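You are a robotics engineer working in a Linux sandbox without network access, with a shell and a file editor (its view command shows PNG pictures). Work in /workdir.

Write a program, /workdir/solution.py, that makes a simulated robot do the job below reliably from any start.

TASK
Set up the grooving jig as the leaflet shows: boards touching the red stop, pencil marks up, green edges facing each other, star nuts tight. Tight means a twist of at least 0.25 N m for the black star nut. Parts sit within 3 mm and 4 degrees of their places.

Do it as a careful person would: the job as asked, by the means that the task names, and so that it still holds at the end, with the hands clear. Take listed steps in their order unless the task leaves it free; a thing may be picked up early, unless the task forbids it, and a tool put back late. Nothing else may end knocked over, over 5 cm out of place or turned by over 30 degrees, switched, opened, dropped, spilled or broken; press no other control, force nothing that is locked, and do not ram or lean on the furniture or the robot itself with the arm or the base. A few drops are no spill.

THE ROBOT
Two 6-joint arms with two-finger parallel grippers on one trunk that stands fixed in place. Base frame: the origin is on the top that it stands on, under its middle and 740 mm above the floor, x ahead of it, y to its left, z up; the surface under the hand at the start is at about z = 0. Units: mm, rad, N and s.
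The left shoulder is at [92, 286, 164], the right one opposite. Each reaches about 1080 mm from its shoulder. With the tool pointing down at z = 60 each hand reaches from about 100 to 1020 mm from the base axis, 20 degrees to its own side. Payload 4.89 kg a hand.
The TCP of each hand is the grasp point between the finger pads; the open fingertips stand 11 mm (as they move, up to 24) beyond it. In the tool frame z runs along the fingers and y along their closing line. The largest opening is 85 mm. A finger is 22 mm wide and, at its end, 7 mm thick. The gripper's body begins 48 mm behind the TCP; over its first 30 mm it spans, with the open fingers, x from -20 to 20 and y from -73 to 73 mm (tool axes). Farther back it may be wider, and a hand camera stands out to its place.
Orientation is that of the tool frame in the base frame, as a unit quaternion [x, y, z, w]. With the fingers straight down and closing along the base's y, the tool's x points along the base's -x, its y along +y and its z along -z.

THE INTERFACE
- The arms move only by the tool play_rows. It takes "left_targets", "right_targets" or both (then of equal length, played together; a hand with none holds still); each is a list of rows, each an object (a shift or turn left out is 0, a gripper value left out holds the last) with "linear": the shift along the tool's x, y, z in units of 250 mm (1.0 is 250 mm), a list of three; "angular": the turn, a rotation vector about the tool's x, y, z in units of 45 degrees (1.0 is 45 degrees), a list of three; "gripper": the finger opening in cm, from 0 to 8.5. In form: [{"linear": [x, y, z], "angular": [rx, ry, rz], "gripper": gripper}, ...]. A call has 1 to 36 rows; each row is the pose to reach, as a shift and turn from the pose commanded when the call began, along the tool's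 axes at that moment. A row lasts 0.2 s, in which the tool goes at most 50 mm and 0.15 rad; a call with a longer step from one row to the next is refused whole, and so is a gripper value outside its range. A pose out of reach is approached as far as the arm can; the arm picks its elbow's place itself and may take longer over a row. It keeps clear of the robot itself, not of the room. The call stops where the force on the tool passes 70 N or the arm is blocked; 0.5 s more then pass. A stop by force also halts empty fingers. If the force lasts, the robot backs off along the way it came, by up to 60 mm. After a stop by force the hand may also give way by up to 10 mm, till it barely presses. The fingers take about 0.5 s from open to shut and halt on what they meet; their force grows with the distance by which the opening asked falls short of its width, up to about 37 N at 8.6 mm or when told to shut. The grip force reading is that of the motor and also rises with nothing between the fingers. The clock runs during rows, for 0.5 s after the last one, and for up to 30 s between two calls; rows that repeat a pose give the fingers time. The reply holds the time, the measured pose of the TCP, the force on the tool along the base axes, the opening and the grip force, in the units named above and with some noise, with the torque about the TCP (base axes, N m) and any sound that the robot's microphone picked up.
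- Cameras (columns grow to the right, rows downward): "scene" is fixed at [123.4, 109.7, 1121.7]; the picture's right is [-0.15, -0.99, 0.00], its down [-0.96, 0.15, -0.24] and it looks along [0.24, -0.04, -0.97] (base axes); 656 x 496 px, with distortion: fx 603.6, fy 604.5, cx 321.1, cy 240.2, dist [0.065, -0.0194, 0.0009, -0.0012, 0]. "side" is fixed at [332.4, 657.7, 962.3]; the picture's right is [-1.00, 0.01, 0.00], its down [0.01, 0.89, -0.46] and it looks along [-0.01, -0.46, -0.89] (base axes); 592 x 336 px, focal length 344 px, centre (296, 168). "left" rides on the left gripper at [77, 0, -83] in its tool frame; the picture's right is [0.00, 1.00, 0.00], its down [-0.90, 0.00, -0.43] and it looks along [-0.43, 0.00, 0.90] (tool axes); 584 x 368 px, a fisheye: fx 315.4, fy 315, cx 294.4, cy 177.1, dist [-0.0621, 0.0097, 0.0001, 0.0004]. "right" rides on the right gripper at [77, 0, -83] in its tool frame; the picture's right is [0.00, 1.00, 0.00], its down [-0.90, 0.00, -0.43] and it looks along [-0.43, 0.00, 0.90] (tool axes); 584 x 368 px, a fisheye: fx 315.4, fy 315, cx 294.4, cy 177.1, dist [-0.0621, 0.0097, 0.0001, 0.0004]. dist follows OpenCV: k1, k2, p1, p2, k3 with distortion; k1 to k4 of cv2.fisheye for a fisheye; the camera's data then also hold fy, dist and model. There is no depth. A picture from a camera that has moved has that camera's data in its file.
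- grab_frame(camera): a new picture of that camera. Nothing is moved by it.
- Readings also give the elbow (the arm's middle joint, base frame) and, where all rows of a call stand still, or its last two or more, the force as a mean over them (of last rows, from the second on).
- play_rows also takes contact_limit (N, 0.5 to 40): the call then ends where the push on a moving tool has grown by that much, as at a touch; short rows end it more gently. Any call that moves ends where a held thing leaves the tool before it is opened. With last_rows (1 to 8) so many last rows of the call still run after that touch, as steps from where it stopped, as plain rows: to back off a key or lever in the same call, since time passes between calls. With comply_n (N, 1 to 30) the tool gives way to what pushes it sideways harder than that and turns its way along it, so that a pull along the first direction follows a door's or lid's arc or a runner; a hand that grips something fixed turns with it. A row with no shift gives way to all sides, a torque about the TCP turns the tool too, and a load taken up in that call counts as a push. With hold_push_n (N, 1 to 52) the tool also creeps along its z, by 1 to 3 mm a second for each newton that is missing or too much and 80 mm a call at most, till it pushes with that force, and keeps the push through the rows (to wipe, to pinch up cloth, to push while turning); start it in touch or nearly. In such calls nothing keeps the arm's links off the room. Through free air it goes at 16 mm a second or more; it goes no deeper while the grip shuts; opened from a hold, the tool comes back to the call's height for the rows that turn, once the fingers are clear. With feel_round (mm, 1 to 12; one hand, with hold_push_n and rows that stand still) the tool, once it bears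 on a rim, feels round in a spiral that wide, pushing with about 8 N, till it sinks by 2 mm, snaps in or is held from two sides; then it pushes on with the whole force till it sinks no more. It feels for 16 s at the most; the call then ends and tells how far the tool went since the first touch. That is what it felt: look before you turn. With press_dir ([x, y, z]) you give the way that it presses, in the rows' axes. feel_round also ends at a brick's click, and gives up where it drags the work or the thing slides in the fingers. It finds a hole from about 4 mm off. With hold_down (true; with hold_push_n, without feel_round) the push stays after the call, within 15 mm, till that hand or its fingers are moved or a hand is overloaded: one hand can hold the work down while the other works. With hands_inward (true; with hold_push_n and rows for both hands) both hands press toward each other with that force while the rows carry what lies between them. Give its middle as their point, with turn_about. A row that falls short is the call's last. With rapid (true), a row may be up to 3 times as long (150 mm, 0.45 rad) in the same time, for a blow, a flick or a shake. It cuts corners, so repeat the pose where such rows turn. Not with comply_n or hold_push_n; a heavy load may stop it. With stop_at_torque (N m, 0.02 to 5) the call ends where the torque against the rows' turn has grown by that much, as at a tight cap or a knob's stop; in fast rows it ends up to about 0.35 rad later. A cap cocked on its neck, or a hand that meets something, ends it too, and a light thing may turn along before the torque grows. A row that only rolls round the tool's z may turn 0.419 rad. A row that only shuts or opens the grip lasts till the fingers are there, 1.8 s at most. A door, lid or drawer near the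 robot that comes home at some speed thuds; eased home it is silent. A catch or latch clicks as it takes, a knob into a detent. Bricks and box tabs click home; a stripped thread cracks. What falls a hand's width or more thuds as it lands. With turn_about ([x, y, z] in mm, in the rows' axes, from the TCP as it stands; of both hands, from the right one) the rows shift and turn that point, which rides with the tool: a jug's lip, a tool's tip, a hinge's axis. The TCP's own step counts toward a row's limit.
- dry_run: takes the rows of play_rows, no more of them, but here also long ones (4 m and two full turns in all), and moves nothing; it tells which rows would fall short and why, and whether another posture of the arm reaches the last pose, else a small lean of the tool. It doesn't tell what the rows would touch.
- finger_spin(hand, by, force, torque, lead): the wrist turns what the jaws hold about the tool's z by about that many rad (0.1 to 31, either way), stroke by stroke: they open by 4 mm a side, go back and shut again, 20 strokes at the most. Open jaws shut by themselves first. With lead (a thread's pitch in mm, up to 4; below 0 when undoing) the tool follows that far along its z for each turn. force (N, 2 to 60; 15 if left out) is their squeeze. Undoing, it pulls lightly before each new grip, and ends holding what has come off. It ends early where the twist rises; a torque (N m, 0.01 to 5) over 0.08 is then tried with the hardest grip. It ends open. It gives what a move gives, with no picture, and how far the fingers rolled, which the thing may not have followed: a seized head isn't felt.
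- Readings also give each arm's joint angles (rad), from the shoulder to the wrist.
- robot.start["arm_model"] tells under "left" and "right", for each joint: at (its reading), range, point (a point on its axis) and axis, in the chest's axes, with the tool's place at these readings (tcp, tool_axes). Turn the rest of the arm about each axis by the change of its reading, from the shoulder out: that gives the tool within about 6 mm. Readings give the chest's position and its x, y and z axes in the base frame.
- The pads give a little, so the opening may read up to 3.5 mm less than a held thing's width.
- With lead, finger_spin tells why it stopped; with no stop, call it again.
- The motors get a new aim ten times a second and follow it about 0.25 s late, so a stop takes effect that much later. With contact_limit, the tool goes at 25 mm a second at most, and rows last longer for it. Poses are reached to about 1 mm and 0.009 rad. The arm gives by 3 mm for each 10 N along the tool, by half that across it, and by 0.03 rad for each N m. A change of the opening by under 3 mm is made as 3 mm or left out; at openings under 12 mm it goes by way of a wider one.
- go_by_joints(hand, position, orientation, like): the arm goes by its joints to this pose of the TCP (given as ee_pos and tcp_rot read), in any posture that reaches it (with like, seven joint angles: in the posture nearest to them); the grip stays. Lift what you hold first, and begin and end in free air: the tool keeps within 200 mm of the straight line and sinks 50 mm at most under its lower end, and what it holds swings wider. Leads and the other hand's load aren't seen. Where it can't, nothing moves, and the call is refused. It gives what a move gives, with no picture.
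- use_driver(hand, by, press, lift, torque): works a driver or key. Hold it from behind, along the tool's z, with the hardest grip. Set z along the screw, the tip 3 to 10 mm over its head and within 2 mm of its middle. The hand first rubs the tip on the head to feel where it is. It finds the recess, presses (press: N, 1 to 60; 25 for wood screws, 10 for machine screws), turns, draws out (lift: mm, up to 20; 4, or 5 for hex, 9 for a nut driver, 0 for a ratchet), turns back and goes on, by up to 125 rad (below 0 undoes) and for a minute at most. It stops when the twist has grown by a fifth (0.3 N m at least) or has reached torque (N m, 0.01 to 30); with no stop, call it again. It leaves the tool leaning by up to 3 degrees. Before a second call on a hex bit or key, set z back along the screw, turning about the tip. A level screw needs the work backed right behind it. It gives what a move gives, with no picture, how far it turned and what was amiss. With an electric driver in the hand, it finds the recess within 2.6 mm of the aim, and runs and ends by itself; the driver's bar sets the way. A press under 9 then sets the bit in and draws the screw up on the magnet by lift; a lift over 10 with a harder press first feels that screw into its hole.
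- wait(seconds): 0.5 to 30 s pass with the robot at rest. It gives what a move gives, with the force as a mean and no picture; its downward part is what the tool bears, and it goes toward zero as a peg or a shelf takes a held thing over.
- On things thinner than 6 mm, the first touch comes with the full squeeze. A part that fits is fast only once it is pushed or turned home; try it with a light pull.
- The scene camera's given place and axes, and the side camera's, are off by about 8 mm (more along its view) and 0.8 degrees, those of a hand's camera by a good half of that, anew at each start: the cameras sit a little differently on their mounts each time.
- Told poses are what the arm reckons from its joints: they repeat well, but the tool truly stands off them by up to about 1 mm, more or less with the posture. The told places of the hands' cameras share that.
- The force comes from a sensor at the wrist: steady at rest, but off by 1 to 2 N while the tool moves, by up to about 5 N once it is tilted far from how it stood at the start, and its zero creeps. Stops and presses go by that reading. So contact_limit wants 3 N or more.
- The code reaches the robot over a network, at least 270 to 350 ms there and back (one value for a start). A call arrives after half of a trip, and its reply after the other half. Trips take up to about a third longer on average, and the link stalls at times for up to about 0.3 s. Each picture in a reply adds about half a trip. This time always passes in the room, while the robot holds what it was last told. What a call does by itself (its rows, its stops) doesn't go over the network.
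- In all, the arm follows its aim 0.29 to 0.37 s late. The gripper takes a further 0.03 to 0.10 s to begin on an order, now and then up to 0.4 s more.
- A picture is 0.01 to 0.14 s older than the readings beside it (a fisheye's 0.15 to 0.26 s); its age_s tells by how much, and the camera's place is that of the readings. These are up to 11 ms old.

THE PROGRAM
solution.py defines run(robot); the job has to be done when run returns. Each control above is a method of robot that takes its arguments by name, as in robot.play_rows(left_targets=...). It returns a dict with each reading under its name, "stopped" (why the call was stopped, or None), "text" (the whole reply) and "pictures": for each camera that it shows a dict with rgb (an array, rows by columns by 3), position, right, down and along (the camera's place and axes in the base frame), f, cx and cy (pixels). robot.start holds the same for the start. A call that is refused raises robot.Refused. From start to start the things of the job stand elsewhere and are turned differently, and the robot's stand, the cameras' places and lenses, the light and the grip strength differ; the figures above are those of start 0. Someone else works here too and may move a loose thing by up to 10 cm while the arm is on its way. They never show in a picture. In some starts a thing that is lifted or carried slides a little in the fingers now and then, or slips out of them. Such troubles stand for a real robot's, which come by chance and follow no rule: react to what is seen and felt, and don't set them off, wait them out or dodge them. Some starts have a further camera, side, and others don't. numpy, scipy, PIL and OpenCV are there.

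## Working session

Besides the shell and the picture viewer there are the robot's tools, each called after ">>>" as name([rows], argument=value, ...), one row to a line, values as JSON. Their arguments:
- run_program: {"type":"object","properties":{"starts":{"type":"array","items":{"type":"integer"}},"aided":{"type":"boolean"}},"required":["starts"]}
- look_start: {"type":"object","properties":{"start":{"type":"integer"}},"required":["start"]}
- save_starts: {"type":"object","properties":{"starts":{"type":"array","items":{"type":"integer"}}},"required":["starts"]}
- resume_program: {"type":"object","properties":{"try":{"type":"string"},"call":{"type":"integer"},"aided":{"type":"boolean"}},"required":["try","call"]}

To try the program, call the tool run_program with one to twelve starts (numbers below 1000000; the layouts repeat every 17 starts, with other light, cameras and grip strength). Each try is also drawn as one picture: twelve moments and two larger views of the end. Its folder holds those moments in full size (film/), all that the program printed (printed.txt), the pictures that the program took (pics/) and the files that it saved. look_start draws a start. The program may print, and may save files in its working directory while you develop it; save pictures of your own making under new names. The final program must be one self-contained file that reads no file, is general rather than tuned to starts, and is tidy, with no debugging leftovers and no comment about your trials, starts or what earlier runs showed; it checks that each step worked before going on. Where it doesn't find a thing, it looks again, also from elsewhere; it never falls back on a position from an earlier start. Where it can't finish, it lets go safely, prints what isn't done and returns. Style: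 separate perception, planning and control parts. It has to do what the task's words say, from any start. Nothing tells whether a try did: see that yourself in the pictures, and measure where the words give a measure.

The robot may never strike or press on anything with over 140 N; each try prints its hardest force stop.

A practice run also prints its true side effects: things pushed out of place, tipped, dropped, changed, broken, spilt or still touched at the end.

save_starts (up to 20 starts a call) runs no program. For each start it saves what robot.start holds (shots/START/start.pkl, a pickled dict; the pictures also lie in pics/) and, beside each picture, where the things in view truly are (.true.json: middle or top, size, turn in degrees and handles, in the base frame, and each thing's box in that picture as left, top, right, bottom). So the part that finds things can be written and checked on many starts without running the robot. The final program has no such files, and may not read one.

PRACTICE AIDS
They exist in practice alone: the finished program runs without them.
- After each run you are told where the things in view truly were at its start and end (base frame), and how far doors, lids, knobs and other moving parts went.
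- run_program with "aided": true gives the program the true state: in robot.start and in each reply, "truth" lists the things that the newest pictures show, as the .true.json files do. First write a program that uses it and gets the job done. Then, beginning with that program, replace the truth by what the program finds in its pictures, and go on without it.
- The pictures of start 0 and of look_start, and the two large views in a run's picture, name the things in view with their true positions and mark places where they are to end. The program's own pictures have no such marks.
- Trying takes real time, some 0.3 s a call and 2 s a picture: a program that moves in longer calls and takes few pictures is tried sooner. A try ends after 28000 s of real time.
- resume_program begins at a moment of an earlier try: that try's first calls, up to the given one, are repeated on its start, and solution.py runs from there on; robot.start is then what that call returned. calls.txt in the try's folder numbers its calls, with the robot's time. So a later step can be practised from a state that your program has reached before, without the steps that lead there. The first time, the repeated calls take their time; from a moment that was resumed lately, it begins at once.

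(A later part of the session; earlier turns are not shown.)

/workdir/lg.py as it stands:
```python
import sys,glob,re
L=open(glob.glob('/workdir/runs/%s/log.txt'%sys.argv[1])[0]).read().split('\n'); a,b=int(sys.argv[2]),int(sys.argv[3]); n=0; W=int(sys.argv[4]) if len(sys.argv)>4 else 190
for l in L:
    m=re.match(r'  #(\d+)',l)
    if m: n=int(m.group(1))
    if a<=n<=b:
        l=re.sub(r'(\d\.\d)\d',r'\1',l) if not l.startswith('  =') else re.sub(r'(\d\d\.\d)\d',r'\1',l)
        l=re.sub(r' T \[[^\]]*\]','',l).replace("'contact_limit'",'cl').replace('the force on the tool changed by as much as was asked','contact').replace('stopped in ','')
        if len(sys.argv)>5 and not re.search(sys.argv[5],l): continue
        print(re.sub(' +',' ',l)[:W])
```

```bash
cd /workdir && python3 lg.py 019_start100 100 142 230; cat src/d_control.py
```

```text
 #100 t219.2 l 2r <254.6 -251.8 65.2 y89.8 t168.5> F [-0.1 0.4 -0.3] gap 0.0 22.2 
 #101 t221.4 l 6r {cl: 4.0} <254.6 -252.1 47.3 y89.8 t168.5> F [-0.1 0.2 -0.4] gap 0.0 22.0 
 #102 t224.4 l 11r {cl: 8} <254.5 -237.8 47.8 y89.7 t168.3> F [-0.1 -1.3 -0.7] gap 0.0 20.6 STOP row 11 (left hand): contact; the commanded pose now lies on the row's line, as far along as t
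 #103 t226.4 l 5r <255.0 -242.1 109.0 y89.9 t168.8> F [ 0.2 0.4 -1.5] gap 0.0 22.1 
< push True
> push <-187.4 -26.0 4.0 y0.0 t0.0>, 19.9, 0, 8
 #104 t233.1 l 28r <296.9 721.2 397.1 y-133.8 t179.8> F [ 0.2 0.1 -0.3] gap 85.3 0.0 
 #105 t239.5 r 27r <306.2 -256.5 107.9 y-90.0 t179.8> F [0.6 0. 0.2] gap 0.0 21.1 
 #106 look right pic37 <306.2 -256.5 107.9 y-90.0 t179.8>
 = fit_jig <1.59 0.27 0.07 y-0.03 t0.00>
 #107 t241.5 r 2r <306.0 -256.0 64.7 y-90.0 t179.8> F [0.9 0. 0.2] gap 0.0 21.8 
 #108 t243.7 r 6r {cl: 4.0} <306.3 -255.8 46.6 y-90.0 t179.8> F [ 0.9 -0.1 0.6] gap 0.0 21.1 
 #109 t246.9 r 12r {cl: 8} <306.7 -240.4 46.5 y-90.0 t179.6> F [ 0.6 -1.4 -0.1] gap 0.0 20.8 STOP row 12 (right hand): contact; the commanded pose now lies on the row's line, as far along as 
 #110 t249.0 r 5r <306.0 -245.2 107.9 y-90.0 t179.8> F [ 1.4 -0.1 -0.7] gap 0.0 21.6 
< push True
> see_to (slot:board[ 0. 26.], slot:board[ 0. -26.])
 #111 t253.6 r 18r <300.2 -69.4 205.0 y-179.7 t147.7> F [ 2.2 0.5 -1.5] gap 85.3 0.0 
 #112 look right pic38 <300.2 -69.4 205.0 y-179.7 t147.7>
 = fit_jig <-0.09 0.68 -0.23 y0.01 t0.02>
 = measure_placed board, pic38, <253.6 -69.2 34.0 y90.0 t0.02>, () -> <253.6 -69.5 33.7 y90.0 t0.18> 0.0s
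 = measure_placed board, pic38, <305.6 -69.2 34.0 y90.0 t0.02>, () -> <305.7 -68.7 34.4 y90.0 t0.22> 0.0s
INSPECT board<0.2 26.0 15.7 y-0.0 t0.1> board<0.9 -26.1 16.4 y-0.0 t0.2> unseen 0
> regrip fence strip<167.0 -304.8 16.0 y-5.5 t0.0>, (<209.0 -69.7 45.7 y90.0 t0.0>, <209.0 -69.7 45.7 y-89.9 t0.0>)
< regrip (Grip(right fence strip<167.0 -304.8 16.0 y-5.5 t0.0> hold<95.9 0.0 14.6 y180.0 t165.0> o54), <540.0 -448.0 16.0 y0.0 t0.0>)
> examine fence strip<167.0 -304.8 16.0 y-5.5 t0.0>
 #113 t257.3 r 8r <246.7 -304.6 177.5 y179.9 t154.3> F [ 1.6 1. -1.6] gap 85.3 0.1 
 #114 look right pic39 <246.7 -304.6 177.5 y179.9 t154.3>
 #115 t262.5 r 18r <167.0 -224.9 178.2 y-89.8 t154.0> F [ 0.4 -0.4 -0.7] gap 85.3 0.0 
 #116 look right pic40 <167.0 -224.9 178.2 y-89.8 t154.0>
 = fit_lying fence strip, (pic39, pic40), <167.0 -304.8 16.0 y-5.54 t0.00> -> (<166.3 -305.4 16.0 y-5.52 t0.00>, 0.99) 0.1s
 = measure_lying fence strip, (pic39, pic40), <167.0 -304.8 16.0 y-5.54 t0.00> -> <166.3 -305.4 16.0 y-5.52 t0.00> 0.1s
> regrip fence strip<166.3 -305.4 16.0 y-5.5 t0.0>, (<209.0 -69.7 45.7 y90.0 t0.0>, <209.0 -69.7 45.7 y-89.9 t0.0>)
< regrip (Grip(right fence strip<166.3 -305.4 16.0 y-5.5 t0.0> hold<95.9 0.0 14.6 y180.0 t165.0> o54), <540.0 -448.0 16.0 y0.0 t0.0>)
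> take Grip(right fence strip<166.3 -305.4 16.0 y-5.5 t0.0> hold<95.9 0.0 14.6 y180.0 t165.0> o54)
 #117 t268.2 r 18r <262.0 -314.4 124.1 y174.5 t165.1> F [ 1. 0.7 -1.4] gap 54.4 0.1 
 #118 look right pic41 <262.0 -314.4 124.1 y174.5 t165.1>
 = measure_again fence strip, pic41, <166.3 -305.4 16.0 y-5.52 t0.00> -> <166.2 -305.3 16.0 y-5.44 t0.00> 0.0s
 #119 t270.5 r 4r <261.4 -314.6 58.8 y174.6 t165.0> F [2. 0.2 0. ] gap 54.4 0.0 
 #120 look right pic42 <261.4 -314.6 58.8 y174.6 t165.0>
 = measure_again fence strip, pic42, <166.2 -305.3 16.0 y-5.44 t0.00> -> <166.0 -305.1 16.0 y-5.51 t0.00> 0.0s
 #121 t273.8 r 9r {cl: 4.0} <261.8 -314.7 30.6 y174.6 t165.0> F [ 0.8 -0.1 -0.9] gap 54.4 0.0 
 #122 t275.4 r 2r <261.8 -314.7 30.8 y174.7 t165.1> F [1.1 0.2 1.4] gap 36.0 27.2 
 #123 t277.8 r 6r <261.5 -314.2 124.7 y174.5 t164.9> F [ 0.7 0. -4.1] gap 36.0 28.2 
 #124 look right pic43 <261.5 -314.2 124.7 y174.5 t164.9>
 = fit_held_flat fence strip, pic43, <165.7 -304.5 110.3 y-5.63 t0.24> -> (<166.8 -305.2 93.9 y-5.22 t10.1>, 0.86) 0.8s
< take right
> set_down right, <540.0 -448.0 16.0 y0.0 t0.0>
 #125 t283.1 r 11r <585.5 -434.8 124.8 y179.4 t155.1> F [ 1.9 1.1 -2.4] gap 36.0 27.9 STOP row 11 (right hand): the arm was blocked (hand on something outside); the commanded pose is now the measured one
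 TEXT the right wrist leant on something, up to 113 N | hardest press of base, trunk or arm so far: 79 N | stops so far: 1
! Setback in set_down row 11 (right hand): the arm was blocked (hand on something outside); the commanded pose is now the measured one
PRINT fence strip 1: row 11 (right hand): the arm was blocked (hand on something outside); the commanded pose is now the measured one
> recover 
 #126 t284.4 r 2r <585.6 -434.7 129.8 y179.4 t155.1> F [ 2.1 0.9 -2.4] gap 36.0 27.6 
 TEXT hardest press of base, trunk or arm so far: 79 N | stops so far: 1
> set_down right, <540.0 -448.0 16.0 y0.2 t0.0>
 #127 t286.6 r 4r <585.0 -437.6 129.2 y179.2 t154.9> F [ 2.5 0.4 -2.7] gap 36.0 27.9 STOP row 3 (right hand): the arm was blocked (hand on something outside); the commanded pose is now the measured one
 TEXT the right wrist leant on something, up to 57 N | hardest press of base, trunk or arm so far: 79 N | stops so far: 2
! Setback in set_down row 3 (right hand): the arm was blocked (hand on something outside); the commanded pose is now the measured one
! Setback in recover row 3 (right hand): the arm was blocked (hand on something outside); the commanded pose is now the measured one
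PRINT fence strip 1: row 3 (right hand): the arm was blocked (hand on something outside); the commanded pose is now the measured one
> recover 
 #128 t288.1 r 2r <584.8 -437.7 129.9 y179.4 t154.8> F [ 2.1 0.4 -2.3] gap 36.0 28.1 
 TEXT hardest press of base, trunk or arm so far: 79 N | stops so far: 2
> set_down right, <540.0 -448.0 16.0 y0.2 t0.0>
 #129 t290.2 r 4r <583.2 -439.0 129.8 y179.3 t154.4> F [ 2.8 0.3 -2. ] gap 36.0 28.1 STOP row 3 (right hand): the arm was blocked (hand on something outside); the commanded pose is now the measured one
 TEXT the right wrist leant on something, up to 132 N | hardest press of base, trunk or arm so far: 94 N | stops so far: 3
! Setback in set_down row 3 (right hand): the arm was blocked (hand on something outside); the commanded pose is now the measured one
! Setback in recover row 3 (right hand): the arm was blocked (hand on something outside); the commanded pose is now the measured one
PRINT fence strip 1: row 3 (right hand): the arm was blocked (hand on something outside); the commanded pose is now the measured one
> recover 
 #130 t291.6 r 2r <582.9 -438.9 129.7 y179.3 t154.3> F [ 2.6 0.4 -2.2] gap 36.0 27.8 
 TEXT hardest press of base, trunk or arm so far: 94 N | stops so far: 3
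> set_down right, <540.0 -448.0 16.0 y0.2 t0.0>
 #131 t293.0 r 4r <593.6 -440.0 129.1 y179.6 t154.3> F [ 1.9 0.9 -2. ] gap 36.0 27.9 STOP row 3 (right hand): the arm was blocked (hand on something outside); the commanded pose is now the measured one
 TEXT the right wrist leant on something, up to 127 N | hardest press of base, trunk or arm so far: 94 N | stops so far: 4
! Setback in set_down row 3 (right hand): the arm was blocked (hand on something outside); the commanded pose is now the measured one
! Setback in recover row 3 (right hand): the arm was blocked (hand on something outside); the commanded pose is now the measured one
PRINT fence strip 1: row 3 (right hand): the arm was blocked (hand on something outside); the commanded pose is now the measured one
> recover 
 #132 t294.5 r 2r <593.5 -440.3 130.7 y179.5 t154.2> F [ 2. 0.6 -1.7] gap 36.0 27.5 
 TEXT hardest press of base, trunk or arm so far: 94 N | stops so far: 4
> set_down right, <540.0 -448.0 16.0 y0.2 t0.0>
 #133 t295.7 r 4r <593.7 -439.5 130.4 y179.5 t154.2> F [ 2.3 0.4 -2. ] gap 36.0 27.6 STOP row 2 (right hand): the arm was blocked (hand on something outside); the commanded pose is now the measured one
 TEXT the right wrist leant on something, up to 61 N | hardest press of base, trunk or arm so far: 94 N | stops so far: 5
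! Setback in set_down row 2 (right hand): the arm was blocked (hand on something outside); the commanded pose is now the measured one
! Setback in recover row 2 (right hand): the arm was blocked (hand on something outside); the commanded pose is now the measured one
PRINT fence strip 1: row 2 (right hand): the arm was blocked (hand on something outside); the commanded pose is now the measured one
> recover 
> set_down right, <540.0 -448.0 16.0 y0.2 t0.0>
 #134 t297.0 r 4r <593.4 -439.0 130.8 y179.6 t154.2> F [ 1.8 0.9 -2. ] gap 36.0 27.7 STOP row 2 (right hand): the arm was blocked (hand on something outside); the commanded pose is now the measured one
 TEXT the right wrist leant on something, up to 64 N | hardest press of base, trunk or arm so far: 94 N | stops so far: 6
! Setback in set_down row 2 (right hand): the arm was blocked (hand on something outside); the commanded pose is now the measured one
! Setback in recover row 2 (right hand): the arm was blocked (hand on something outside); the commanded pose is now the measured one
PRINT fence strip 1: row 2 (right hand): the arm was blocked (hand on something outside); the commanded pose is now the measured one
> recover 
> set_down right, <540.0 -448.0 16.0 y0.2 t0.0>
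 #135 t298.3 r 4r <593.2 -438.3 130.7 y179.6 t154.2> F [ 2.4 0.8 -2.1] gap 36.0 28.2 STOP row 2 (right hand): the arm was blocked (hand on something outside); the commanded pose is now the measured one
 TEXT the right wrist leant on something, up to 64 N | hardest press of base, trunk or arm so far: 94 N | stops so far: 7
! Setback in set_down row 2 (right hand): the arm was blocked (hand on something outside); the commanded pose is now the measured one
! Setback in recover row 2 (right hand): the arm was blocked (hand on something outside); the commanded pose is now the measured one
PRINT fence strip 1: row 2 (right hand): the arm was blocked (hand on something outside); the commanded pose is now the measured one
> recover 
> set_down right, <540.0 -448.0 16.0 y0.2 t0.0>
 #136 t299.6 r 4r <593.5 -437.8 130.5 y179.5 t154.2> F [ 1.9 1. -1.9] gap 36.0 28.2 STOP row 2 (right hand): the arm was blocked (hand on something outside); the commanded pose is now the measured one
 TEXT the right wrist leant on something, up to 52 N | hardest press of base, trunk or arm so far: 94 N | stops so far: 8
! Setback in set_down row 2 (right hand): the arm was blocked (hand on something outside); the commanded pose is now the measured one
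! Setback in recover row 2 (right hand): the arm was blocked (hand on something outside); the commanded pose is now the measured one
PRINT fence strip 1: row 2 (right hand): the arm was blocked (hand on something outside); the commanded pose is now the measured one
> recover 
> set_down right, <540.0 -448.0 16.0 y0.2 t0.0>
 #137 t300.8 r 4r <593.3 -437.1 130.8 y179.6 t154.2> F [ 2. 0.8 -2. ] gap 36.0 28.1 STOP row 2 (right hand): the arm was blocked (hand on something outside); the commanded pose is now the measured one
 TEXT the right wrist leant on something, up to 64 N | hardest press of base, trunk or arm so far: 94 N | stops so far: 9
! Setback in set_down row 2 (right hand): the arm was blocked (hand on something outside); the commanded pose is now the measured one
! Setback in recover row 2 (right hand): the arm was blocked (hand on something outside); the commanded pose is now the measured one
PRINT fence strip 1: row 2 (right hand): the arm was blocked (hand on something outside); the commanded pose is now the measured one
> set_down right, <540.0 -448.0 16.0 y0.2 t0.0>
 #138 t302.1 r 4r <593.4 -436.8 130.7 y179.6 t154.2> F [ 1.7 0.1 -2.2] gap 36.0 27.8 STOP row 2 (right hand): the arm was blocked (hand on something outside); the commanded pose is now the measured one
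 TEXT the right wrist leant on something, up to 59 N | hardest press of base, trunk or arm so far: 94 N | stops so far: 10
! Setback in set_down row 2 (right hand): the arm was blocked (hand on something outside); the commanded pose is now the measured one
> release right
 #139 t308.6 r 34r {cl: 4.0} <592.9 -436.9 30.2 y179.5 t154.1> F [ 2.4 1.2 -1.4] gap 36.0 27.5 STOP row 28 (right hand): contact; the commanded pose now lies on the row's line, as far along as 
 TEXT the right wrist leant on something, up to 43 N | hardest press of base, trunk or arm so far: 94 N | stops so far: 10
 #140 t310.2 r 2r <593.0 -437.1 30.0 y179.5 t154.2> F [ 2.3 0.7 -1.2] gap 54.4 0.1 
 TEXT the right wrist leant on something, up to 7 N | hardest press of base, trunk or arm so far: 94 N | stops so far: 10
 #141 t312.4 r 6r <592.7 -436.7 123.6 y179.5 t154.2> F [ 1.3 0.4 -1.9] gap 54.4 0.0 
 TEXT hardest press of base, trunk or arm so far: 94 N | stops so far: 10
 #142 t316.0 r 13r <300.9 -720.4 401.0 y133.9 t179.7> F [ 1.2 0. -0.6] gap 85.3 0.1 
 TEXT hardest press of base, trunk or arm so far: 94 N | stops so far: 10
PRINT Not done: fence strip 1, fence strip 2, guide rail 1, guide rail 2, washer 1, washer 2, washer 3, washer 4, star nut 1, star nut 2, star nut 3, star nut 4, the last check
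PRINT cpu 24 s, 295 MB



# ======================================================================================
# Control
# ======================================================================================

ROW_SHIFT, ROW_TURN, ROWS_PER_CALL = 45.0, 0.14, 36


class Setback(Exception):
    """Something did not go as planned."""


class Hand:
    """One arm with its gripper and camera. Moves are given as poses of the tool."""

    def __init__(self, rig, side):
        self.rig, self.side = rig, side
        self.lens = Lens(rig.robot.start["pictures"][side])
        self.arm = ArmModel(rig.robot.start["arm_model"][side], rig.robot.start["chest position"])
        self.aim, self.grip = self.pose, None

    def read(self, name):
        return self.rig.reply[f"{self.side}_{name}"]

    @property
    def pose(self):
        return rigid(self.read("ee_pos"), Rotation.from_quat(self.read("tcp_rot")).as_rotvec())

    @property
    def gap(self):
        return self.read("finger_gap")

    @property
    def holds(self):
        return self.grip is not None and abs(self.gap - self.grip.part.kind.width) < 5

    def track_aim(self, goal):
        """Rows count from the pose last commanded, which the arm meets but for a little friction."""
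        miss = inverse(goal) @ self.pose
        share = 0.25 if length(miss[:3, 3]) < 0.9 and length(turn_of(miss)) < 0.008 else 1.0
        self.aim = goal @ rigid(share * miss[:3, 3], share * turn_of(miss))

    def play(self, poses, gap=None, **options):
        """Runs through the poses, one a row; tells why it stopped, or None."""
        for first in range(0, len(poses), ROWS_PER_CALL):
            batch = poses[first:first + ROWS_PER_CALL]
            steps = inverse(poses[first - 1] if first else self.aim) @ np.array(batch)
            opening = {} if gap is None else {"gripper": float(np.clip(gap, 0, FULL_GAP)) / 10}
            rows = [{"linear": (step[:3, 3] / 250).tolist(), "angular": (turn_of(step) / (np.pi / 4)).tolist(), **opening}
                    for step in steps]
            stopped = self.rig.call("play_rows", **{f"{self.side}_targets": rows}, **options)["stopped"]
            self.track_aim(batch[-1])
            if stopped:
                return stopped
        return None

    def move(self, *goals, gap=None, step=ROW_SHIFT):
        stopped = self.play(self.arm.rows_through([self.aim, *goals], step, ROW_TURN) + [goals[-1]], gap)
        miss = inverse(goals[-1]) @ self.pose
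        if stopped or length(miss[:3, 3]) > 6 or length(turn_of(miss)) > 0.06:
            raise Setback(stopped or "the arm did not get there")

    def feel(self, goal, force=4.0, step=4.0):
        """Moves gently toward the goal; tells whether something stopped the tool."""
        return bool(self.play(self.arm.rows_through([self.aim, goal], step, ROW_TURN), contact_limit=force))

    def rise(self, height, gap=None):
        self.move(shifted(self.aim, height * UP), gap=gap, step=25)

    def set_gap(self, gap):
        self.play([self.aim] * 2, gap)

    def feel_for_hole(self, force):
        self.play([self.aim] * 3, hold_push_n=force, feel_round=3)
        self.aim = self.pose

    def wipe(self, shift, force):
        """Moves the tool along a surface while it presses on it."""
        self.play(self.arm.rows_through([self.aim, shifted(self.aim, shift)], 4, ROW_TURN), hold_push_n=force)
        self.aim = self.pose

    def spin(self, angle, torque):
        """Turns a nut with the fingers; tells how far they rolled and whether the twist reached the torque."""
        reply = self.rig.call("finger_spin", hand=self.side, by=angle, force=15, torque=torque,
                              lead=THREAD_PITCH * np.sign(angle))
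        self.aim = self.pose
        return abs(reply["fingers rolled"]), "torque asked for" in (reply["stopped"] or "")

    def look(self):
        data = self.rig.call("grab_frame", camera=self.side)["pictures"][self.side]
        return Picture(data, self.lens, self.pose, self.gap, self.rig.arm_balls())


class Rig:
    """The robot, its newest readings and its two hands."""

    def __init__(self, robot):
        self.robot, self.reply = robot, robot.start
        self.hands = {side: Hand(self, side) for side in PARKED}

    def call(self, name, **arguments):
        try:
            reply = getattr(self.robot, name)(**arguments)
        except self.robot.Refused as refusal:
            raise Setback(f"the robot refused: {refusal}") from refusal
        self.reply = {**self.reply, **reply}
        return reply

    def arm_balls(self, sides=PARKED):
        return np.concatenate([self.hands[side].arm.balls(self.hands[side].pose[None])[0] for side in sides])
```

View /workdir/runs/019_start100/film.png

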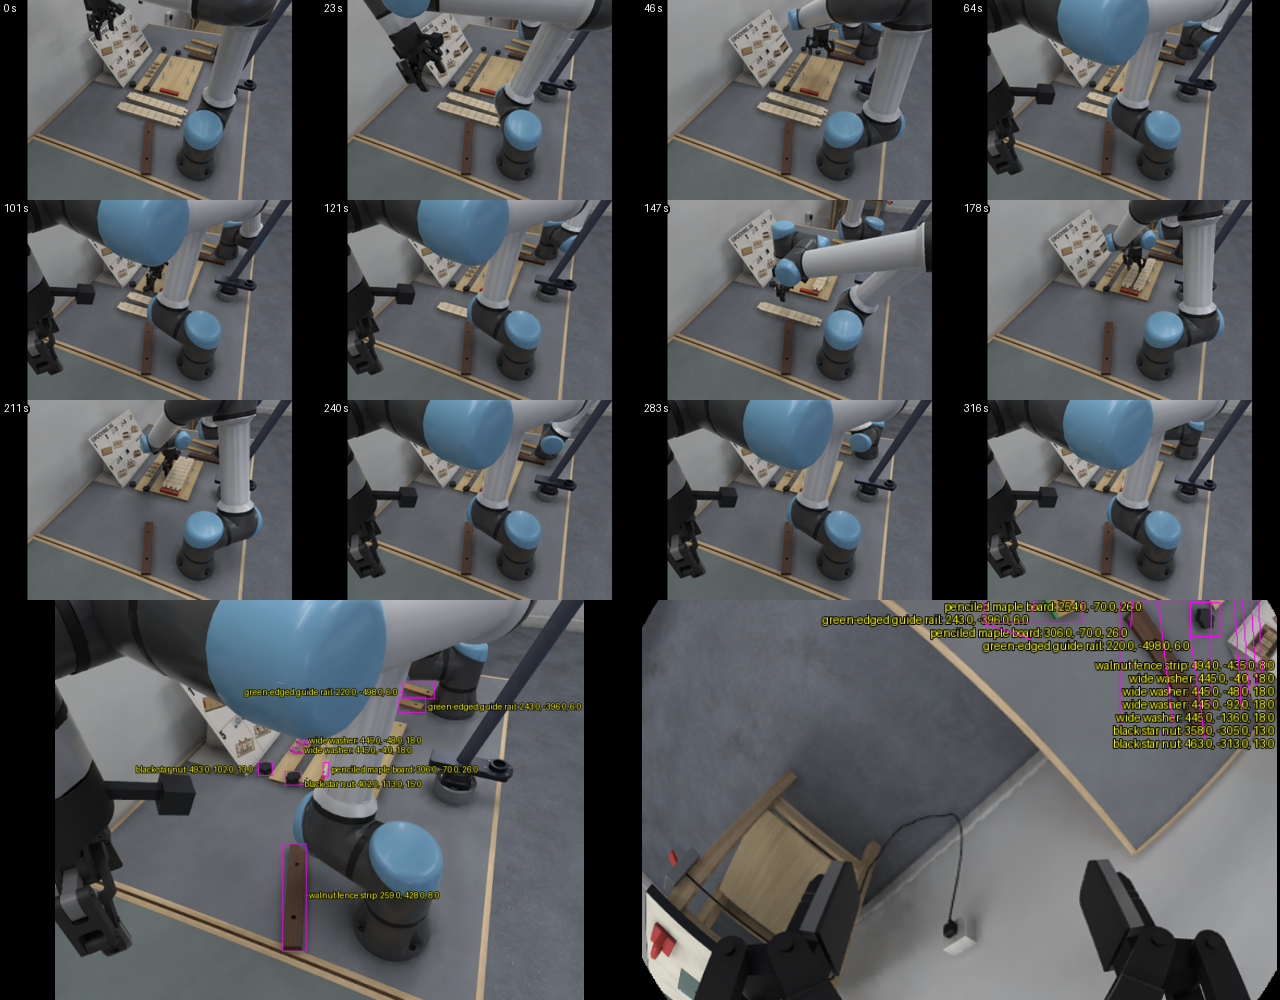

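```bash
cd /workdir && cat src/c_plan.py
```

```text
# ======================================================================================
# Planning
# ======================================================================================

class ArmModel:
    """Closed-form kinematics of one arm, elbow up, for a batch of tool poses."""

    BALLS_OF_FOOT, BALLS_TO_ELBOW = 2, 22
    MOST_LEAN_BACK, MOST_BEND = np.radians(53), np.radians(160.5)    # near these the arm meets the robot's body

    def __init__(self, model, chest):
        points, axes = np.array(model["point"]) + chest, np.array(model["axis"])
        across = axes[1]

        def in_plane(link):
            return length(link - across * (link @ across))

        self.base = points[0]
        self.sense = axes[0][2]
        self.shoulder_side, self.elbow_side, self.wrist_side = (points[[1, 3, 5]] - self.base) @ across
        self.upper, self.fore = in_plane(points[3] - points[1]), in_plane(points[4] - points[3])
        self.wrist = abs((points[6] - points[5]) @ axes[5])
        self.hand = abs((np.array(model["tcp"]) + chest - points[5]) @ axes[6])
        self.limits = np.array(model["range"])[[0, 1, 3, 4, 5, 6]]
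        self.limits[1, 0], self.limits[2, 1] = -self.MOST_LEAN_BACK, self.MOST_BEND

    def bearing(self, poses):
        """The direction of the arm's plane."""
        centre = poses[..., :3, 3] - self.hand * poses[..., :3, 2] - self.base
        sine = np.clip(self.wrist_side / length(centre[..., :2]), -1, 1)
        return np.arctan2(centre[..., 1], centre[..., 0]) - np.arcsin(sine)

    def solve(self, poses):
        """Joint angles, the joints' places, and how far (rad) the nearest joint is from its limit."""
        along = poses[:, :3, 2]
        centre = poses[:, :3, 3] - self.hand * along
        bearing = self.bearing(poses)
        out, across = heading(bearing), heading(bearing + np.pi / 2)
        link = unit(np.cross(along, across))
        reach = centre - self.wrist * link - self.base
        ahead, above = (reach * out).sum(1), reach[:, 2]
        cosine = (ahead ** 2 + above ** 2 - self.upper ** 2 - self.fore ** 2) / (2 * self.upper * self.fore)
        bend = np.arccos(np.clip(cosine, -1, 1))
        lean = np.arctan2(ahead, above) - np.arctan2(self.fore * np.sin(bend), self.upper + self.fore * np.cos(bend))
        roll = np.arctan2((np.cross(-link, poses[:, :3, 0]) * along).sum(1), -(link * poses[:, :3, 0]).sum(1))
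        joints = np.stack([self.sense * bearing, lean, bend,
                           lean + bend + np.arctan2(link[:, 2], (link * out).sum(1)),
                           np.pi / 2 - self.sense * np.arcsin(np.clip((along * across).sum(1), -1, 1)),
                           self.sense * roll], 1)
        room = np.minimum(joints - self.limits[:, 0], self.limits[:, 1] - joints).min(1)
        room = np.minimum(room, (length((centre - self.base)[:, :2]) - abs(self.wrist_side) - 20) / 100)
        room = np.minimum(room, bend - 0.25)
        shoulder = self.base + self.shoulder_side * across
        upper = self.upper * (np.sin(lean)[:, None] * out + np.cos(lean)[:, None] * UP)
        places = {"shoulder": shoulder, "upper end": shoulder + upper,
                  "elbow": self.base + upper + self.elbow_side * across,
                  "fore end": self.base + ahead[:, None] * out + above[:, None] * UP + self.elbow_side * across,
                  "wrist": centre - self.wrist * link, "centre": centre, "flange": centre + 100 * along,
                  "across": across, "link": link, "along": along}
        return joints, places, room

    def balls(self, poses):
        """The arm without its gripper as balls (x, y, z, radius), from its foot to its flange."""
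        at = self.solve(poses)[1]
        base = np.broadcast_to(self.base, at["centre"].shape)
        outward = np.sign(self.shoulder_side) * at["across"]
        chain = [(base * (1, 1, 0), base * (1, 1, 0.5), 2, 78), (base + 15 * UP, at["shoulder"] + 15 * outward, 4, 66),
                 (at["shoulder"], at["upper end"], 9, 60), (at["upper end"] + 15 * outward, at["elbow"], 3, 66),
                 (at["elbow"], at["fore end"], 8, 48), (at["fore end"] - 15 * outward, at["wrist"], 4, 48),
                 (at["wrist"] - 15 * at["link"], at["centre"], 3, 48),
                 (at["centre"] - 15 * at["along"], at["flange"], 3, 46)]
        balls = []
        for start, end, count, radius in chain:
            middles = start[:, None] + np.linspace(0, 1, count)[:, None] * (end - start)[:, None]
            balls.append(np.concatenate([middles, np.full((len(poses), count, 1), radius)], 2))
        return np.concatenate(balls, 1)

    def split(self, pose):
        """A tool pose as position, lean, and a yaw that never takes the wrist through its stop."""
        lean = turn_between(-UP, pose[:3, 2])
        yaw = yaw_of(rigid(turn=-lean) @ pose @ FINGERS_DOWN)
        bearing = self.bearing(pose)
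        return np.r_[pose[:3, 3], lean, bearing + wrap(yaw - bearing)]

    @staticmethod
    def join(state):
        return rigid(state[:3], state[3:6]) @ level(yaw=state[6]) @ FINGERS_DOWN

    def rows_through(self, poses, shift, turn):
        """Poses along straight legs between the given ones, in steps that ease in and out."""
        rows = []
        for start, end in zip(map(self.split, poses), map(self.split, poses[1:])):
            change = end - start
            rolls_only = length(change[:3]) < 0.5 and length(change[3:6]) < 0.005
            swing = abs(change[6]) / (2.7 if rolls_only else 1) + length(change[3:6])
            count = int(np.ceil(max(length(change[:3]) / shift, swing / turn, 1)))
            weights = np.r_[0.5, np.ones(count - 1), 0.5] if count > 1 else np.ones(1)
            rows += [self.join(start + part * change) for part in np.cumsum(weights) / weights.sum()]
        return rows


class Boxes:
    """A set of boxes, made from (frame, blocks in that frame) pairs."""

    def __init__(self, groups):
        groups = [(frame, np.reshape(blocks, (-1, 2, 3))) for frame, blocks in groups]
        self.middles = np.concatenate([carry(frame, blocks.mean(1)) for frame, blocks in groups])
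        self.axes = np.concatenate([np.tile(frame[:3, :3], (len(blocks), 1, 1)) for frame, blocks in groups])
        self.halves = np.concatenate([(blocks[:, 1] - blocks[:, 0]) / 2 for _, blocks in groups])

    def gap_to_balls(self, balls):
        """The least distance to each set of balls."""
        local = np.einsum("bij,nkbi->nkbj", self.axes, balls[:, :, None, :3] - self.middles, optimize=True)
        return (length(np.maximum(abs(local) - self.halves, 0)) - balls[:, :, None, 3]).min((1, 2))

    def gap_to_boxes(self, poses, others):
        """A lower bound on the distance to other boxes, with this set carried to each of the poses."""
        axes = poses[:, None, :3, :3] @ self.axes
        offsets = others.middles - (self.middles @ poses[:, :3, :3].swapaxes(1, 2) + poses[:, None, :3, 3])[:, :, None]
        overlap = abs(np.einsum("nkij,bil->nkbjl", axes, others.axes, optimize=True))
        own = abs(offsets @ axes) - self.halves[:, None] - (overlap * others.halves[:, None]).sum(4)
        theirs = (abs(np.einsum("nkbi,bil->nkbl", offsets, others.axes, optimize=True)) - others.halves
                  - (overlap * self.halves[:, None, :, None]).sum(3))
        return np.maximum(own.max(3), theirs.max(3)).min((1, 2))


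@dataclass(eq=False)
class Part:
    kind: Kind
    pose: np.ndarray
    placed: bool = False

    @property
    def middle(self):
        return carry(self.pose, self.kind.middle)


@dataclass(eq=False)
class Slot:
    """A place in the jig, in the jig's frame; the part fits as well at each of the `turns`."""
    kind: Kind
    pose: np.ndarray
    turns: tuple = (0.0,)
    part: Part = None
    checked: bool = False


def leaflet_slots():
    """The places of the parts, in the order in which the leaflet fills them."""
    any_way, stack = tuple(np.arange(12) * np.pi / 6), BOARD.thickness + RAIL.thickness
    return ([Slot(BOARD, level(STOP_FACE - BOARD.length / 2, sign * BOARD.width / 2, BOARD.thickness)) for sign in (1, -1)]
            + [Slot(STRIP, level(0, sign * STUD_Y, STRIP.thickness), (0.0, np.pi)) for sign in (1, -1)]
            + [Slot(RAIL, level(sign * STUD_X, 0, stack, -sign * np.pi / 2)) for sign in (1, -1)]
            + [Slot(WASHER, level(*stud[:2], stack + WASHER.thickness), any_way) for stud in STUDS]
            + [Slot(NUT, level(*stud[:2], stack + WASHER.thickness + NUT.thickness), any_way) for stud in STUDS])


class Scene:
    """What is known to be on the table."""

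    TABLE = ((-2000, -2000, -100), (2000, 2000, 0))
    MAST = [((-150, -52, 0), (75, 52, 150)), ((-60, -45, 0), (45, 45, 1100))]
    UNSEEN = [((100, -800, 0), (900, 800, 70)), ((560, -450, 0), (900, 450, 270))]
    JIG_BLOCKS = [((-JIG_HALF[0], -JIG_HALF[1], -JIG_TOP), (*JIG_HALF, 0)),
                  ((STOP_FACE, -STOP_HALF, 0), (STOP_BACK, STOP_HALF, STOP_HEIGHT))]
    STUD_BLOCKS = [(stud - (STUD_RADIUS, STUD_RADIUS, 0), stud + (STUD_RADIUS, STUD_RADIUS, STUD_HEIGHT)) for stud in STUDS]

    def __init__(self):
        self.jig = self.leaflet = None
        self.parts, self.slots = [], leaflet_slots()

    @property
    def placed(self):
        return [part for part in self.parts if part.placed]

    def loose(self, kind):
        return [part for part in self.parts if part.kind is kind and not part.placed]

    def slots_of(self, kind):
        return [slot for slot in self.slots if slot.kind is kind]

    def missing(self, kind):
        """How many parts of this kind are still to be found."""
        wanted = sum(slot.part is None for slot in self.slots_of(kind)) if self.slots_of(kind) else 1
        return wanted - len(self.loose(kind))

    def add(self, kind, poses):
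        """Notes parts at these poses, as far as they are new and wanted."""
        for part in (Part(kind, pose) for pose in poses):
            known = [other for other in self.parts if other.kind is kind or other.kind is NUT and kind is WASHER]
            if self.missing(kind) > 0 and all(length(other.middle - part.middle) > 0.7 * other.kind.width for other in known):
                self.parts.append(part)

    def occupy(self, slot, part):
        slot.part, part.placed = part, True

    def vacate(self, part):
        part.placed = False
        for slot in self.slots:
            if slot.part is part:
                slot.part, slot.checked = None, False

    def name_of(self, slot):
        return f"{slot.kind.name} {self.slots_of(slot.kind).index(slot) + 1}"

    def misfit(self, part, slot):
        """By what shift and what angle the part is off the slot."""
        off = inverse(self.jig @ slot.pose) @ part.pose
        turn = 0.0 if part.kind.discs else min(abs(wrap(yaw_of(off) - turn)) for turn in slot.turns)
        return off[:3, 3], np.hypot(turn, tilt_of(off))

    def expected(self, slot):
        """Where to look for the slot's part: a board where it last lay, a part on studs in its very place."""
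        off = inverse(self.jig @ slot.pose) @ slot.part.pose
        if slot.kind is BOARD:
            return self.jig @ slot.pose @ level(*off[:2, 3], 0, yaw_of(off))
        return self.jig @ slot.pose

    def fits(self, part, slot):
        """Whether the part lies in the slot, or so that pushing, pressing or screwing will get it there."""
        shift, turn = self.misfit(part, slot)
        if part.kind is BOARD:
            return -115 < shift[0] < 2 and -4 < shift[1] * np.sign(slot.pose[1, 3]) < 15 and abs(shift[2]) < 3 and turn < 0.06
        sinks = part.kind.underside(inverse(self.jig) @ part.pose) < STUD_HEIGHT + (2 if part.kind is NUT else -1)
        return length(shift[:2]) < 3.5 and shift[2] > -3 and sinks and turn < (0.3 if part.kind.discs else 0.15)

    def adopt(self, part):
        """Counts a loose part as placed if it lies in an empty slot."""
        for slot in self.slots_of(part.kind):
            if slot.part is None and self.fits(part, slot):
                self.occupy(slot, part)
                break
        return part.placed

    def note_push(self, slot, start):
        """Moves the slot's board to where a push along the x of `start` has brought it."""
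        lies = inverse(self.jig) @ slot.part.pose
        axis = int(abs(start[1, 0]) > 0.5)
        lies[axis, 3] = slot.pose[axis, 3] - 10 * (slot.pose[0, 3] - lies[0, 3] > 22)
        slot.part.pose = self.jig @ (level(*lies[:3, 3]) if axis else lies)

    def things(self, without=None):
        """All that stands on the table, as (frame, boxes in that frame) pairs."""
        groups = [(np.eye(4), self.MAST)]
        if self.leaflet is None:
            return groups + [(np.eye(4), self.UNSEEN)]
        half = LEAFLET_WIDTH / 2 + 5
        groups += [(self.jig, self.JIG_BLOCKS + self.STUD_BLOCKS),
                   (self.leaflet @ rigid(turn=(0, -LEAFLET_SLOPE, 0)), ((0, -half, -200), (LEAFLET_LENGTH, half, 3)))]
        return groups + [group for part in self.parts if part is not without for group in part.kind.solids(part.pose)]

    def obstacles(self, without=None):
        return Boxes([(np.eye(4), self.TABLE)] + self.things(without))


class Space:
    """The room that one arm has, with its fingers at some opening and perhaps a load in them."""

    MARGIN = 12.0
    SHYNESS = np.r_[8, 8, 12, 16, 29, 29, np.full(16, 16)]    # how far the robot keeps its hand off the balls of its own arm

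    def __init__(self, arm, obstacles, other_arm, gap, load=()):
        self.arm, self.obstacles, self.other_arm = arm, obstacles, other_arm
        self.body = Boxes([(np.eye(4), hand_blocks(gap)), (np.eye(4), CAMERA_BLOCK), *load])

    def clearance(self, poses):
        """The least distance to anything at each of these tool poses; below zero also out of reach."""
        poses = np.asarray(poses)
        balls = self.arm.balls(poses)
        near = np.concatenate([balls[:, :self.arm.BALLS_TO_ELBOW], np.tile(self.other_arm, (len(poses), 1, 1))], 1)
        near[..., :3] = (near[..., :3] - poses[:, None, :3, 3]) @ poses[:, :3, :3]
        near[..., 3] += np.resize(self.SHYNESS, near.shape[1])
        between = length(balls[:, :, None, :3] - self.other_arm[:, :3]) - balls[:, :, None, 3] - self.other_arm[:, 3]
        gaps = [self.body.gap_to_boxes(poses, self.obstacles), self.body.gap_to_balls(near), between.min((1, 2)) - 15,
                self.obstacles.gap_to_balls(balls[:, self.arm.BALLS_OF_FOOT:]) - 5]
        return np.where(self.arm.solve(poses)[2] > 0.04, np.min(gaps, 0), -1e3)

    def along(self, poses):
        return self.clearance(self.arm.rows_through(poses, 15, 0.08)).min()

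    def route(self, start, goal):
        """Poses through which the tool gets clear from start to goal, or None."""
        ends = self.clearance([start, goal])
        if ends[1] < 0:
            return None
        needed = min(self.MARGIN, ends.min() - 1)
        for stops in self.detours(self.arm.split(start), self.arm.split(goal)):
< truncated lines 290-345 >
...n else np.radians((0, 15, -15, 30, -30))
    options = itertools.product(np.r_[offsets, -offsets[1:]], leans, (GRIP_DEPTH, GRIP_DEPTH - 2), (0, np.pi))
    for offset, lean, depth, yaw in sorted(options, key=lambda one: abs(one[0]) + 120 * abs(one[1]) - 20 * one[2]):
        yield hold_with_tips_at(kind, tool_pose((offset, 0, 8 * abs(np.sin(lean)) - depth), yaw, lean))


def straight_holds(kind):
    """Holds along a round part's axis; a nut is best taken between its lobes."""
    for depth, yaw in itertools.product((13, 10) if kind is NUT else (4.5,), ROUND_YAWS):
        yield hold_with_tips_at(kind, tool_pose((0, 0, -depth), yaw))


def level_diameters(part):
    """The yaws at which level fingers close along a diameter of a round part."""
    axis = part.pose[:3, 2]
    if abs(axis[2]) > (0.97 if part.kind is NUT else 0.995):
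        return yaw_of(part.pose) + ROUND_YAWS[:12 if part.kind is NUT else None]
    return np.arctan2(axis[1], axis[0]) + np.array([0, np.pi])


def rim_holds(part):
    """Holds on a round part's rim with the fingers level, those first that lie nearest to its axis."""
    seats = ((0, 6.5), (4, 5), (-4, 5), (7, 3), (-7, 3)) if part.kind is NUT else ((0, 4), (5, 3), (-5, 3), (8.5, 3), (-8.5, 3))
    pitches = np.radians((0, 12, -12, 24, -24, 35, -35, 45, -45, 55, -55))
    holds = []
    for yaw, pitch, (aside, beyond) in itertools.product(level_diameters(part), pitches, seats):
        tips = tool_pose(part.middle, yaw, pitch) @ rigid((aside, 0, beyond))
        holds.append(hold_with_tips_at(part.kind, inverse(part.pose) @ tips))
    return sorted(holds, key=lambda hold: round(slant_of(hold) / 0.1))


def pinch_holds(part):
    """Upright fingertips ride up over a washer that lies flat; their corners take it, once they have felt their way down."""
    leans = np.radians((-40, -30, -50, 30, -22, 22))
    for aside, lean, yaw in itertools.product((0, 2, -2), leans, level_diameters(part)):
        corner = tool_pose(part.middle + PINCH_START * UP + aside * heading(yaw), yaw, lean)
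        yield hold_with_tips_at(WASHER, inverse(part.pose) @ corner @ level(x=-np.sign(lean) * FINGER_HALF))


def fitting_holds(part):
    """The holds in which a part can be fitted to the jig."""
    if not part.kind.discs:
        return list(flat_holds(part.kind, True))
    if part.kind is NUT:
        return list(straight_holds(NUT))
    return [*straight_holds(WASHER), *(rim_holds(part) if tilt_of(part.pose) > 0.1 else ()), *pinch_holds(part)]


def moving_holds(part):
    """The holds in which a part can be laid elsewhere."""
    return rim_holds(part) if part.kind is NUT else fitting_holds(part) if part.kind is WASHER else list(flat_holds(part.kind, False))


def resting_poses(grip):
    """Ways in which the held part can lie at the origin, as lists: upright first, then a nut on its side and on its rim."""
    kind = grip.part.kind
    fall = 4.5 if kind is WASHER else 0.0
    square = level(yaw=-np.arctan2(-grip.hold[0, 1], grip.hold[1, 1]))
    for tilt in np.radians((0, 49, 86) if kind is NUT else (0,)):
        poses = [rigid(turn=(0, sign * tilt, 0)) @ square for sign in ((1, -1) if tilt else (1,))]
        poses = [shifted(pose, (fall - kind.underside(pose)) * UP) for pose in poses if slant_of(grip.tool_at(pose)) < MOST_SLANT]
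        yield [level(yaw=turn * np.pi / 4) @ pose for pose in poses for turn in range(8)]


class Planner:
    """Chooses arms, viewpoints, grips and places to put things down; one arm works while the other is parked."""

    def __init__(self, scene, arms):
        self.scene, self.arms = scene, arms
        self.parked = {side: arm.balls(PARKED[side][None])[0] for side, arm in arms.items()}
        self.working, self.failed_grips, self.chance = "right", [], np.random.default_rng(0)

    def space(self, side, gap, without=None, load=(), other_arm=None):
        other_arm = self.parked[OTHER_SIDE[side]] if other_arm is None else other_arm
        return Space(self.arms[side], self.scene.obstacles(without), other_arm, gap, load)

    def sides_for(self, point):
        """The arms, the handier one first."""
        def awkwardness(side):
            return abs(length((point - self.arms[side].base)[:2]) - 450) - 120 * (side == self.working)

        return sorted(self.arms, key=awkwardness)

    def viewpoints(self, point, height, count, facing=0.0):
        """An arm, and up to `count` poses about `height` over the point from which its camera sees it from different sides."""
        yaws = facing + np.radians((0, 90, -90, 45, -45, 135, -135, 180))
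        for extra, back, pitch in ((0, 0, 0), (30, 60, 0), (30, -80, -0.45), (120, 0, -0.2), (120, 110, 0.15), (120, -150, -0.6)):
            poses = np.array([tool_pose(point + (height + extra) * UP - back * heading(yaw), yaw, pitch) for yaw in yaws])
            for side in self.sides_for(point):
                free = np.flatnonzero(self.space(side, FULL_GAP).clearance(poses) > Space.MARGIN + 3)
                if len(free) >= count:
                    others = sorted(free[1:], key=lambda k: abs(abs(wrap(yaws[k] - yaws[free[0]])) - 1.6))
                    return side, list(poses[[free[0], *others][:count]])
        return self.working, []

    def reachable(self, space, poses, lift):
        """Yields the indices of the tool poses that can be come down to from `lift` above."""
        for index, pose in enumerate(poses):
            column = np.array([shifted(pose, height * UP) for height in (0, 20, 45, lift)])
            if space.arm.solve(column)[2].min() > 0.08 and all(space.clearance(part).min() > 1.2 for part in (column[:1], column[1:])):
                yield index

    def reaches(self, side, pose, gap, part=None, lift=72):
        return bool(list(self.reachable(self.space(side, gap, part), [pose], lift)))

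    def has_failed(self, tool):
        return any(length((tool - failed)[:3, 3]) < 6 and abs(tool[:3, 1] @ failed[:3, 1]) > 0.98 for failed in self.failed_grips)

    def grips(self, part, holds):
        """Yields the grips by which the part can be taken, in the order of the holds."""
        kind, sides = part.kind, self.sides_for(part.middle)
        spaces = {side: self.space(side, kind.width + 6, part) for side in sides}
        for hold, side in itertools.product(holds, sides):
            tool = part.pose @ hold
            if slant_of(tool) < MOST_SLANT and not self.has_failed(tool) and list(self.reachable(spaces[side], [tool], lift_for(kind))):
                spares = () if is_pinch(kind, hold) else (18, 12)
                spare = next((spare for spare in spares if self.reaches(side, tool, kind.width + spare, part)), 6)
                yield Grip(side, part, hold, kind.width + spare)

    def landings(self, grip, places):
        """Yields those of the places where the grip can put the part down."""
        space = self.space(grip.side, grip.part.kind.width + RELEASE, grip.part)
        for index in self.reachable(space, (grip.tool_at(place) for place in places), lift_for(grip.part.kind)):
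            yield places[index]

    def transfer(self, part, places):
        """A grip that takes the part straight to one of the places, and that place; or None."""
        for grip in itertools.islice(self.grips(part, fitting_holds(part)), 60):
            if part.kind is NUT and not self.can_spin(grip.side, grip.tool_at(places[0]), part):
                continue
            start = self.arms[grip.side].split(grip.tool_at(part.pose))[6]
            handiest = sorted(places, key=lambda place: abs(self.arms[grip.side].split(grip.tool_at(place))[6] - start / 2))
            for place in self.landings(grip, handiest):
                return grip, place
        return None

    def handiest(self, parts, places):
        """The part to take next: one that lies on top, that can go straight to its place, and that is near."""
        parts = sorted(parts, key=lambda part: length(part.middle - places[0][:3, 3]) - 100 * (part.middle[2] > 24))
        return next((part for plan in (self.transfer, self.regrip) for part in parts if plan(part, places)), parts[0])

    def squaring_pushes(self, slack):
        """(slot, start, travel, fingers' gap) of the pushes that the boards need, sideways first, in the jig's frame."""
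        from_afar, sideways, lengthways = [], [], []
        for slot, fence in zip(self.scene.slots_of(BOARD), self.scene.slots_of(STRIP)):
            lies, sign = inverse(self.scene.jig) @ slot.part.pose, np.sign(slot.pose[1, 3])
            edge = (sign * carry(lies, [(x * STRIP.length / 2, sign * BOARD.width / 2, 0) for x in (-1, 1)])[:, 1]).max()
            if edge > BOARD.width + slack and fence.part is None:
                sideways.append((slot, level(0, sign * (edge + 16), 4, -sign * np.pi / 2), edge + 5 - BOARD.width, 66))
            short = (slot.pose - lies)[0, 3]
            if short > 22:
                from_afar.append((slot, level(*carry(lies, (-BOARD.length / 2 - 19, 0, 0))[:2], 4), short, 0))
            elif short > slack:
                lengthways.append((slot, level(lies[0, 3] - BOARD.length / 2 - 19, slot.pose[1, 3], 4), short + 11, 0))
        return from_afar or sideways + lengthways

    def fingertips_at(self, spot, gap, may_lean):
        """An arm, and its pose with the fingertips at the spot and closing along its y, as upright as can be; or None."""
        axes = [(0, 1, 0), (0, -1, 0)] + ([(1, 0, 0), (-1, 0, 0)] if gap == 0 else [])
        leans = [np.zeros(3)] + [angle * np.array(axis) for angle in (0.2, 0.35, 0.5) for axis in axes if may_lean]
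        for lean, side, yaw in itertools.product(leans, self.sides_for(spot[:3, 3]), (0, np.pi)):
            pose = spot @ rigid(10 * np.sin(length(lean)) * UP, lean) @ tool_pose(tip_reach(gap) * UP, yaw)
            if self.reaches(side, pose, gap):
                return side, pose
        return None

    def can_spin(self, side, tool, part):
        """Whether this arm has room to turn its wrist at the tool's pose, or as much as the other has."""
        poses = [tool @ level(yaw=turn * np.pi / 8) for turn in range(16)]
        room = {one: (self.space(one, 58, part).clearance(poses) > 3).sum() for one in self.arms}
        return room[side] >= room[OTHER_SIDE[side]]

    def free_places(self, part, poses):
        """The poses, moved to where the part lies well clear of all else and within easy reach; the best first."""
        spots = np.mgrid[220:541:32, -544:545:32, 0:1].reshape(3, -1).T
        feet = np.array([arm.base * (1, 1, 0) for arm in self.arms.values()])
        spots = spots[length(spots[:, None] - feet).min(1) > 275]
        others = Boxes(self.scene.things(part) + [(level(*foot), ((-85, -85, 0), (85, 85, 100))) for foot in feet]
                       + [(np.eye(4), ((0, y, 0), (900, y + 10, 100))) for y in (-650, 640)])
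        options = []
        for pose in poses:
            places = np.array([shifted(pose, spot) for spot in spots])
            room = Boxes([(np.eye(4), part.kind.block)]).gap_to_boxes(places, others)
            cost = length(spots[:, :2] - part.middle[:2]) - 6 * np.minimum(room, 70)
            options += [(cost[k], places[k]) for k in np.argsort(cost)[:16] if room[k] > 20]
        return [place for _, place in sorted(options, key=lambda option: option[0])]

    def resting_place(self, grip):
        """A free place on the table for the held part, as upright as the grip allows; or None."""
        for poses in resting_poses(grip):
            for place in self.landings(grip, self.free_places(grip.part, poses)):
                return place
        return None

    def neighbours(self, part):
        """The loose parts that may hem this one in, nearest first."""
        body = Boxes(part.kind.solids(part.pose))
        gaps = {other: body.gap_to_boxes(np.eye(4)[None], Boxes(other.kind.solids(other.pose)))[0]
                for kind in (BOARD, STRIP, RAIL, NUT) for other in self.scene.loose(kind) if other is not part}
        return sorted((other for other in gaps if gaps[other] < 25), key=gaps.get)

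    def regrip(self, part, places=()):
        """A grip, and a free place on the table from where the part is better to take to `places`; or None."""
        grips = list(itertools.islice(self.grips(part, moving_holds(part)), 40))
        for rank in range(3 if part.kind is NUT else 1):
            for grip in grips:
                poses = list(resting_poses(grip))[rank]
                if poses and (rank == 0 or not places or tilt_of(poses[0]) < tilt_of(part.pose) - 0.3):
                    for place in itertools.islice(self.landings(grip, self.free_places(part, poses)), 8):
                        with lying_at(part, place):
                            if rank or not places or self.transfer(part, places):
                                return grip, place
        return None

    def slides(self, part):
        """Yields straight shifts, short ones first, that bring the part to where the fingers get round it."""
        others, body = Boxes(self.scene.things(part)), Boxes(part.kind.solids(shifted(part.pose, 3 * UP)))
        least = min(body.gap_to_boxes(np.eye(4)[None], others)[0], 1) - 1
        lanes = [yaw_of(pose) for pose in (self.scene.jig, *(board.pose for board in self.scene.loose(HARDWARE_BOARD)))]
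        ways = np.r_[np.add.outer(lanes, np.arange(4) * np.pi / 2).ravel(), np.arange(12) * np.pi / 6]
        for distance, way in itertools.product((28, 12, 52, 92, 152, 232, 6), heading(self.chance.permutation(ways))):
            path = np.array([rigid(step * way) for step in np.linspace(0, distance, distance // 4 + 1)])
            end = path[-1] @ part.pose
            if body.gap_to_boxes(path, others).min() > least and abs(end[1, 3]) < max(abs(part.pose[1, 3]), 560):
                with lying_at(part, end):
                    helps = next(self.grips(part, moving_holds(part)[:150:2]), None)
                if helps:
                    yield distance * way

    def drag(self, part):
        """For a part that the fingers can't get round: an arm, its pose on top of the part, and a shift to a freer spot."""
        upside_down = rigid(turn=(np.pi, 0, 0)) @ part.pose
        top = np.r_[part.middle[:2], -part.kind.underside(upside_down)] if part.kind.discs else part.pose[:3, 3]
        for shift in itertools.islice(self.slides(part), 8):
            along = level(*top + 3 * UP, np.arctan2(shift[1], shift[0]))
            for aside, turn in itertools.product((0, 5, -5, 9, -9), (0, np.pi / 2)):
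                plan = self.fingertips_at(along @ level(yaw=turn) @ level(y=aside), 0, True)
                if plan and self.space(plan[0], 0, part).along([plan[1], shifted(plan[1], shift)]) > 1:
                    return *plan, shift
        return None


@contextlib.contextmanager
def lying_at(part, pose):
    """Lets plans be made as if the part lay at this pose."""
    now, part.pose = part.pose, pose
    try:
        yield
    finally:
        part.pose = now
```

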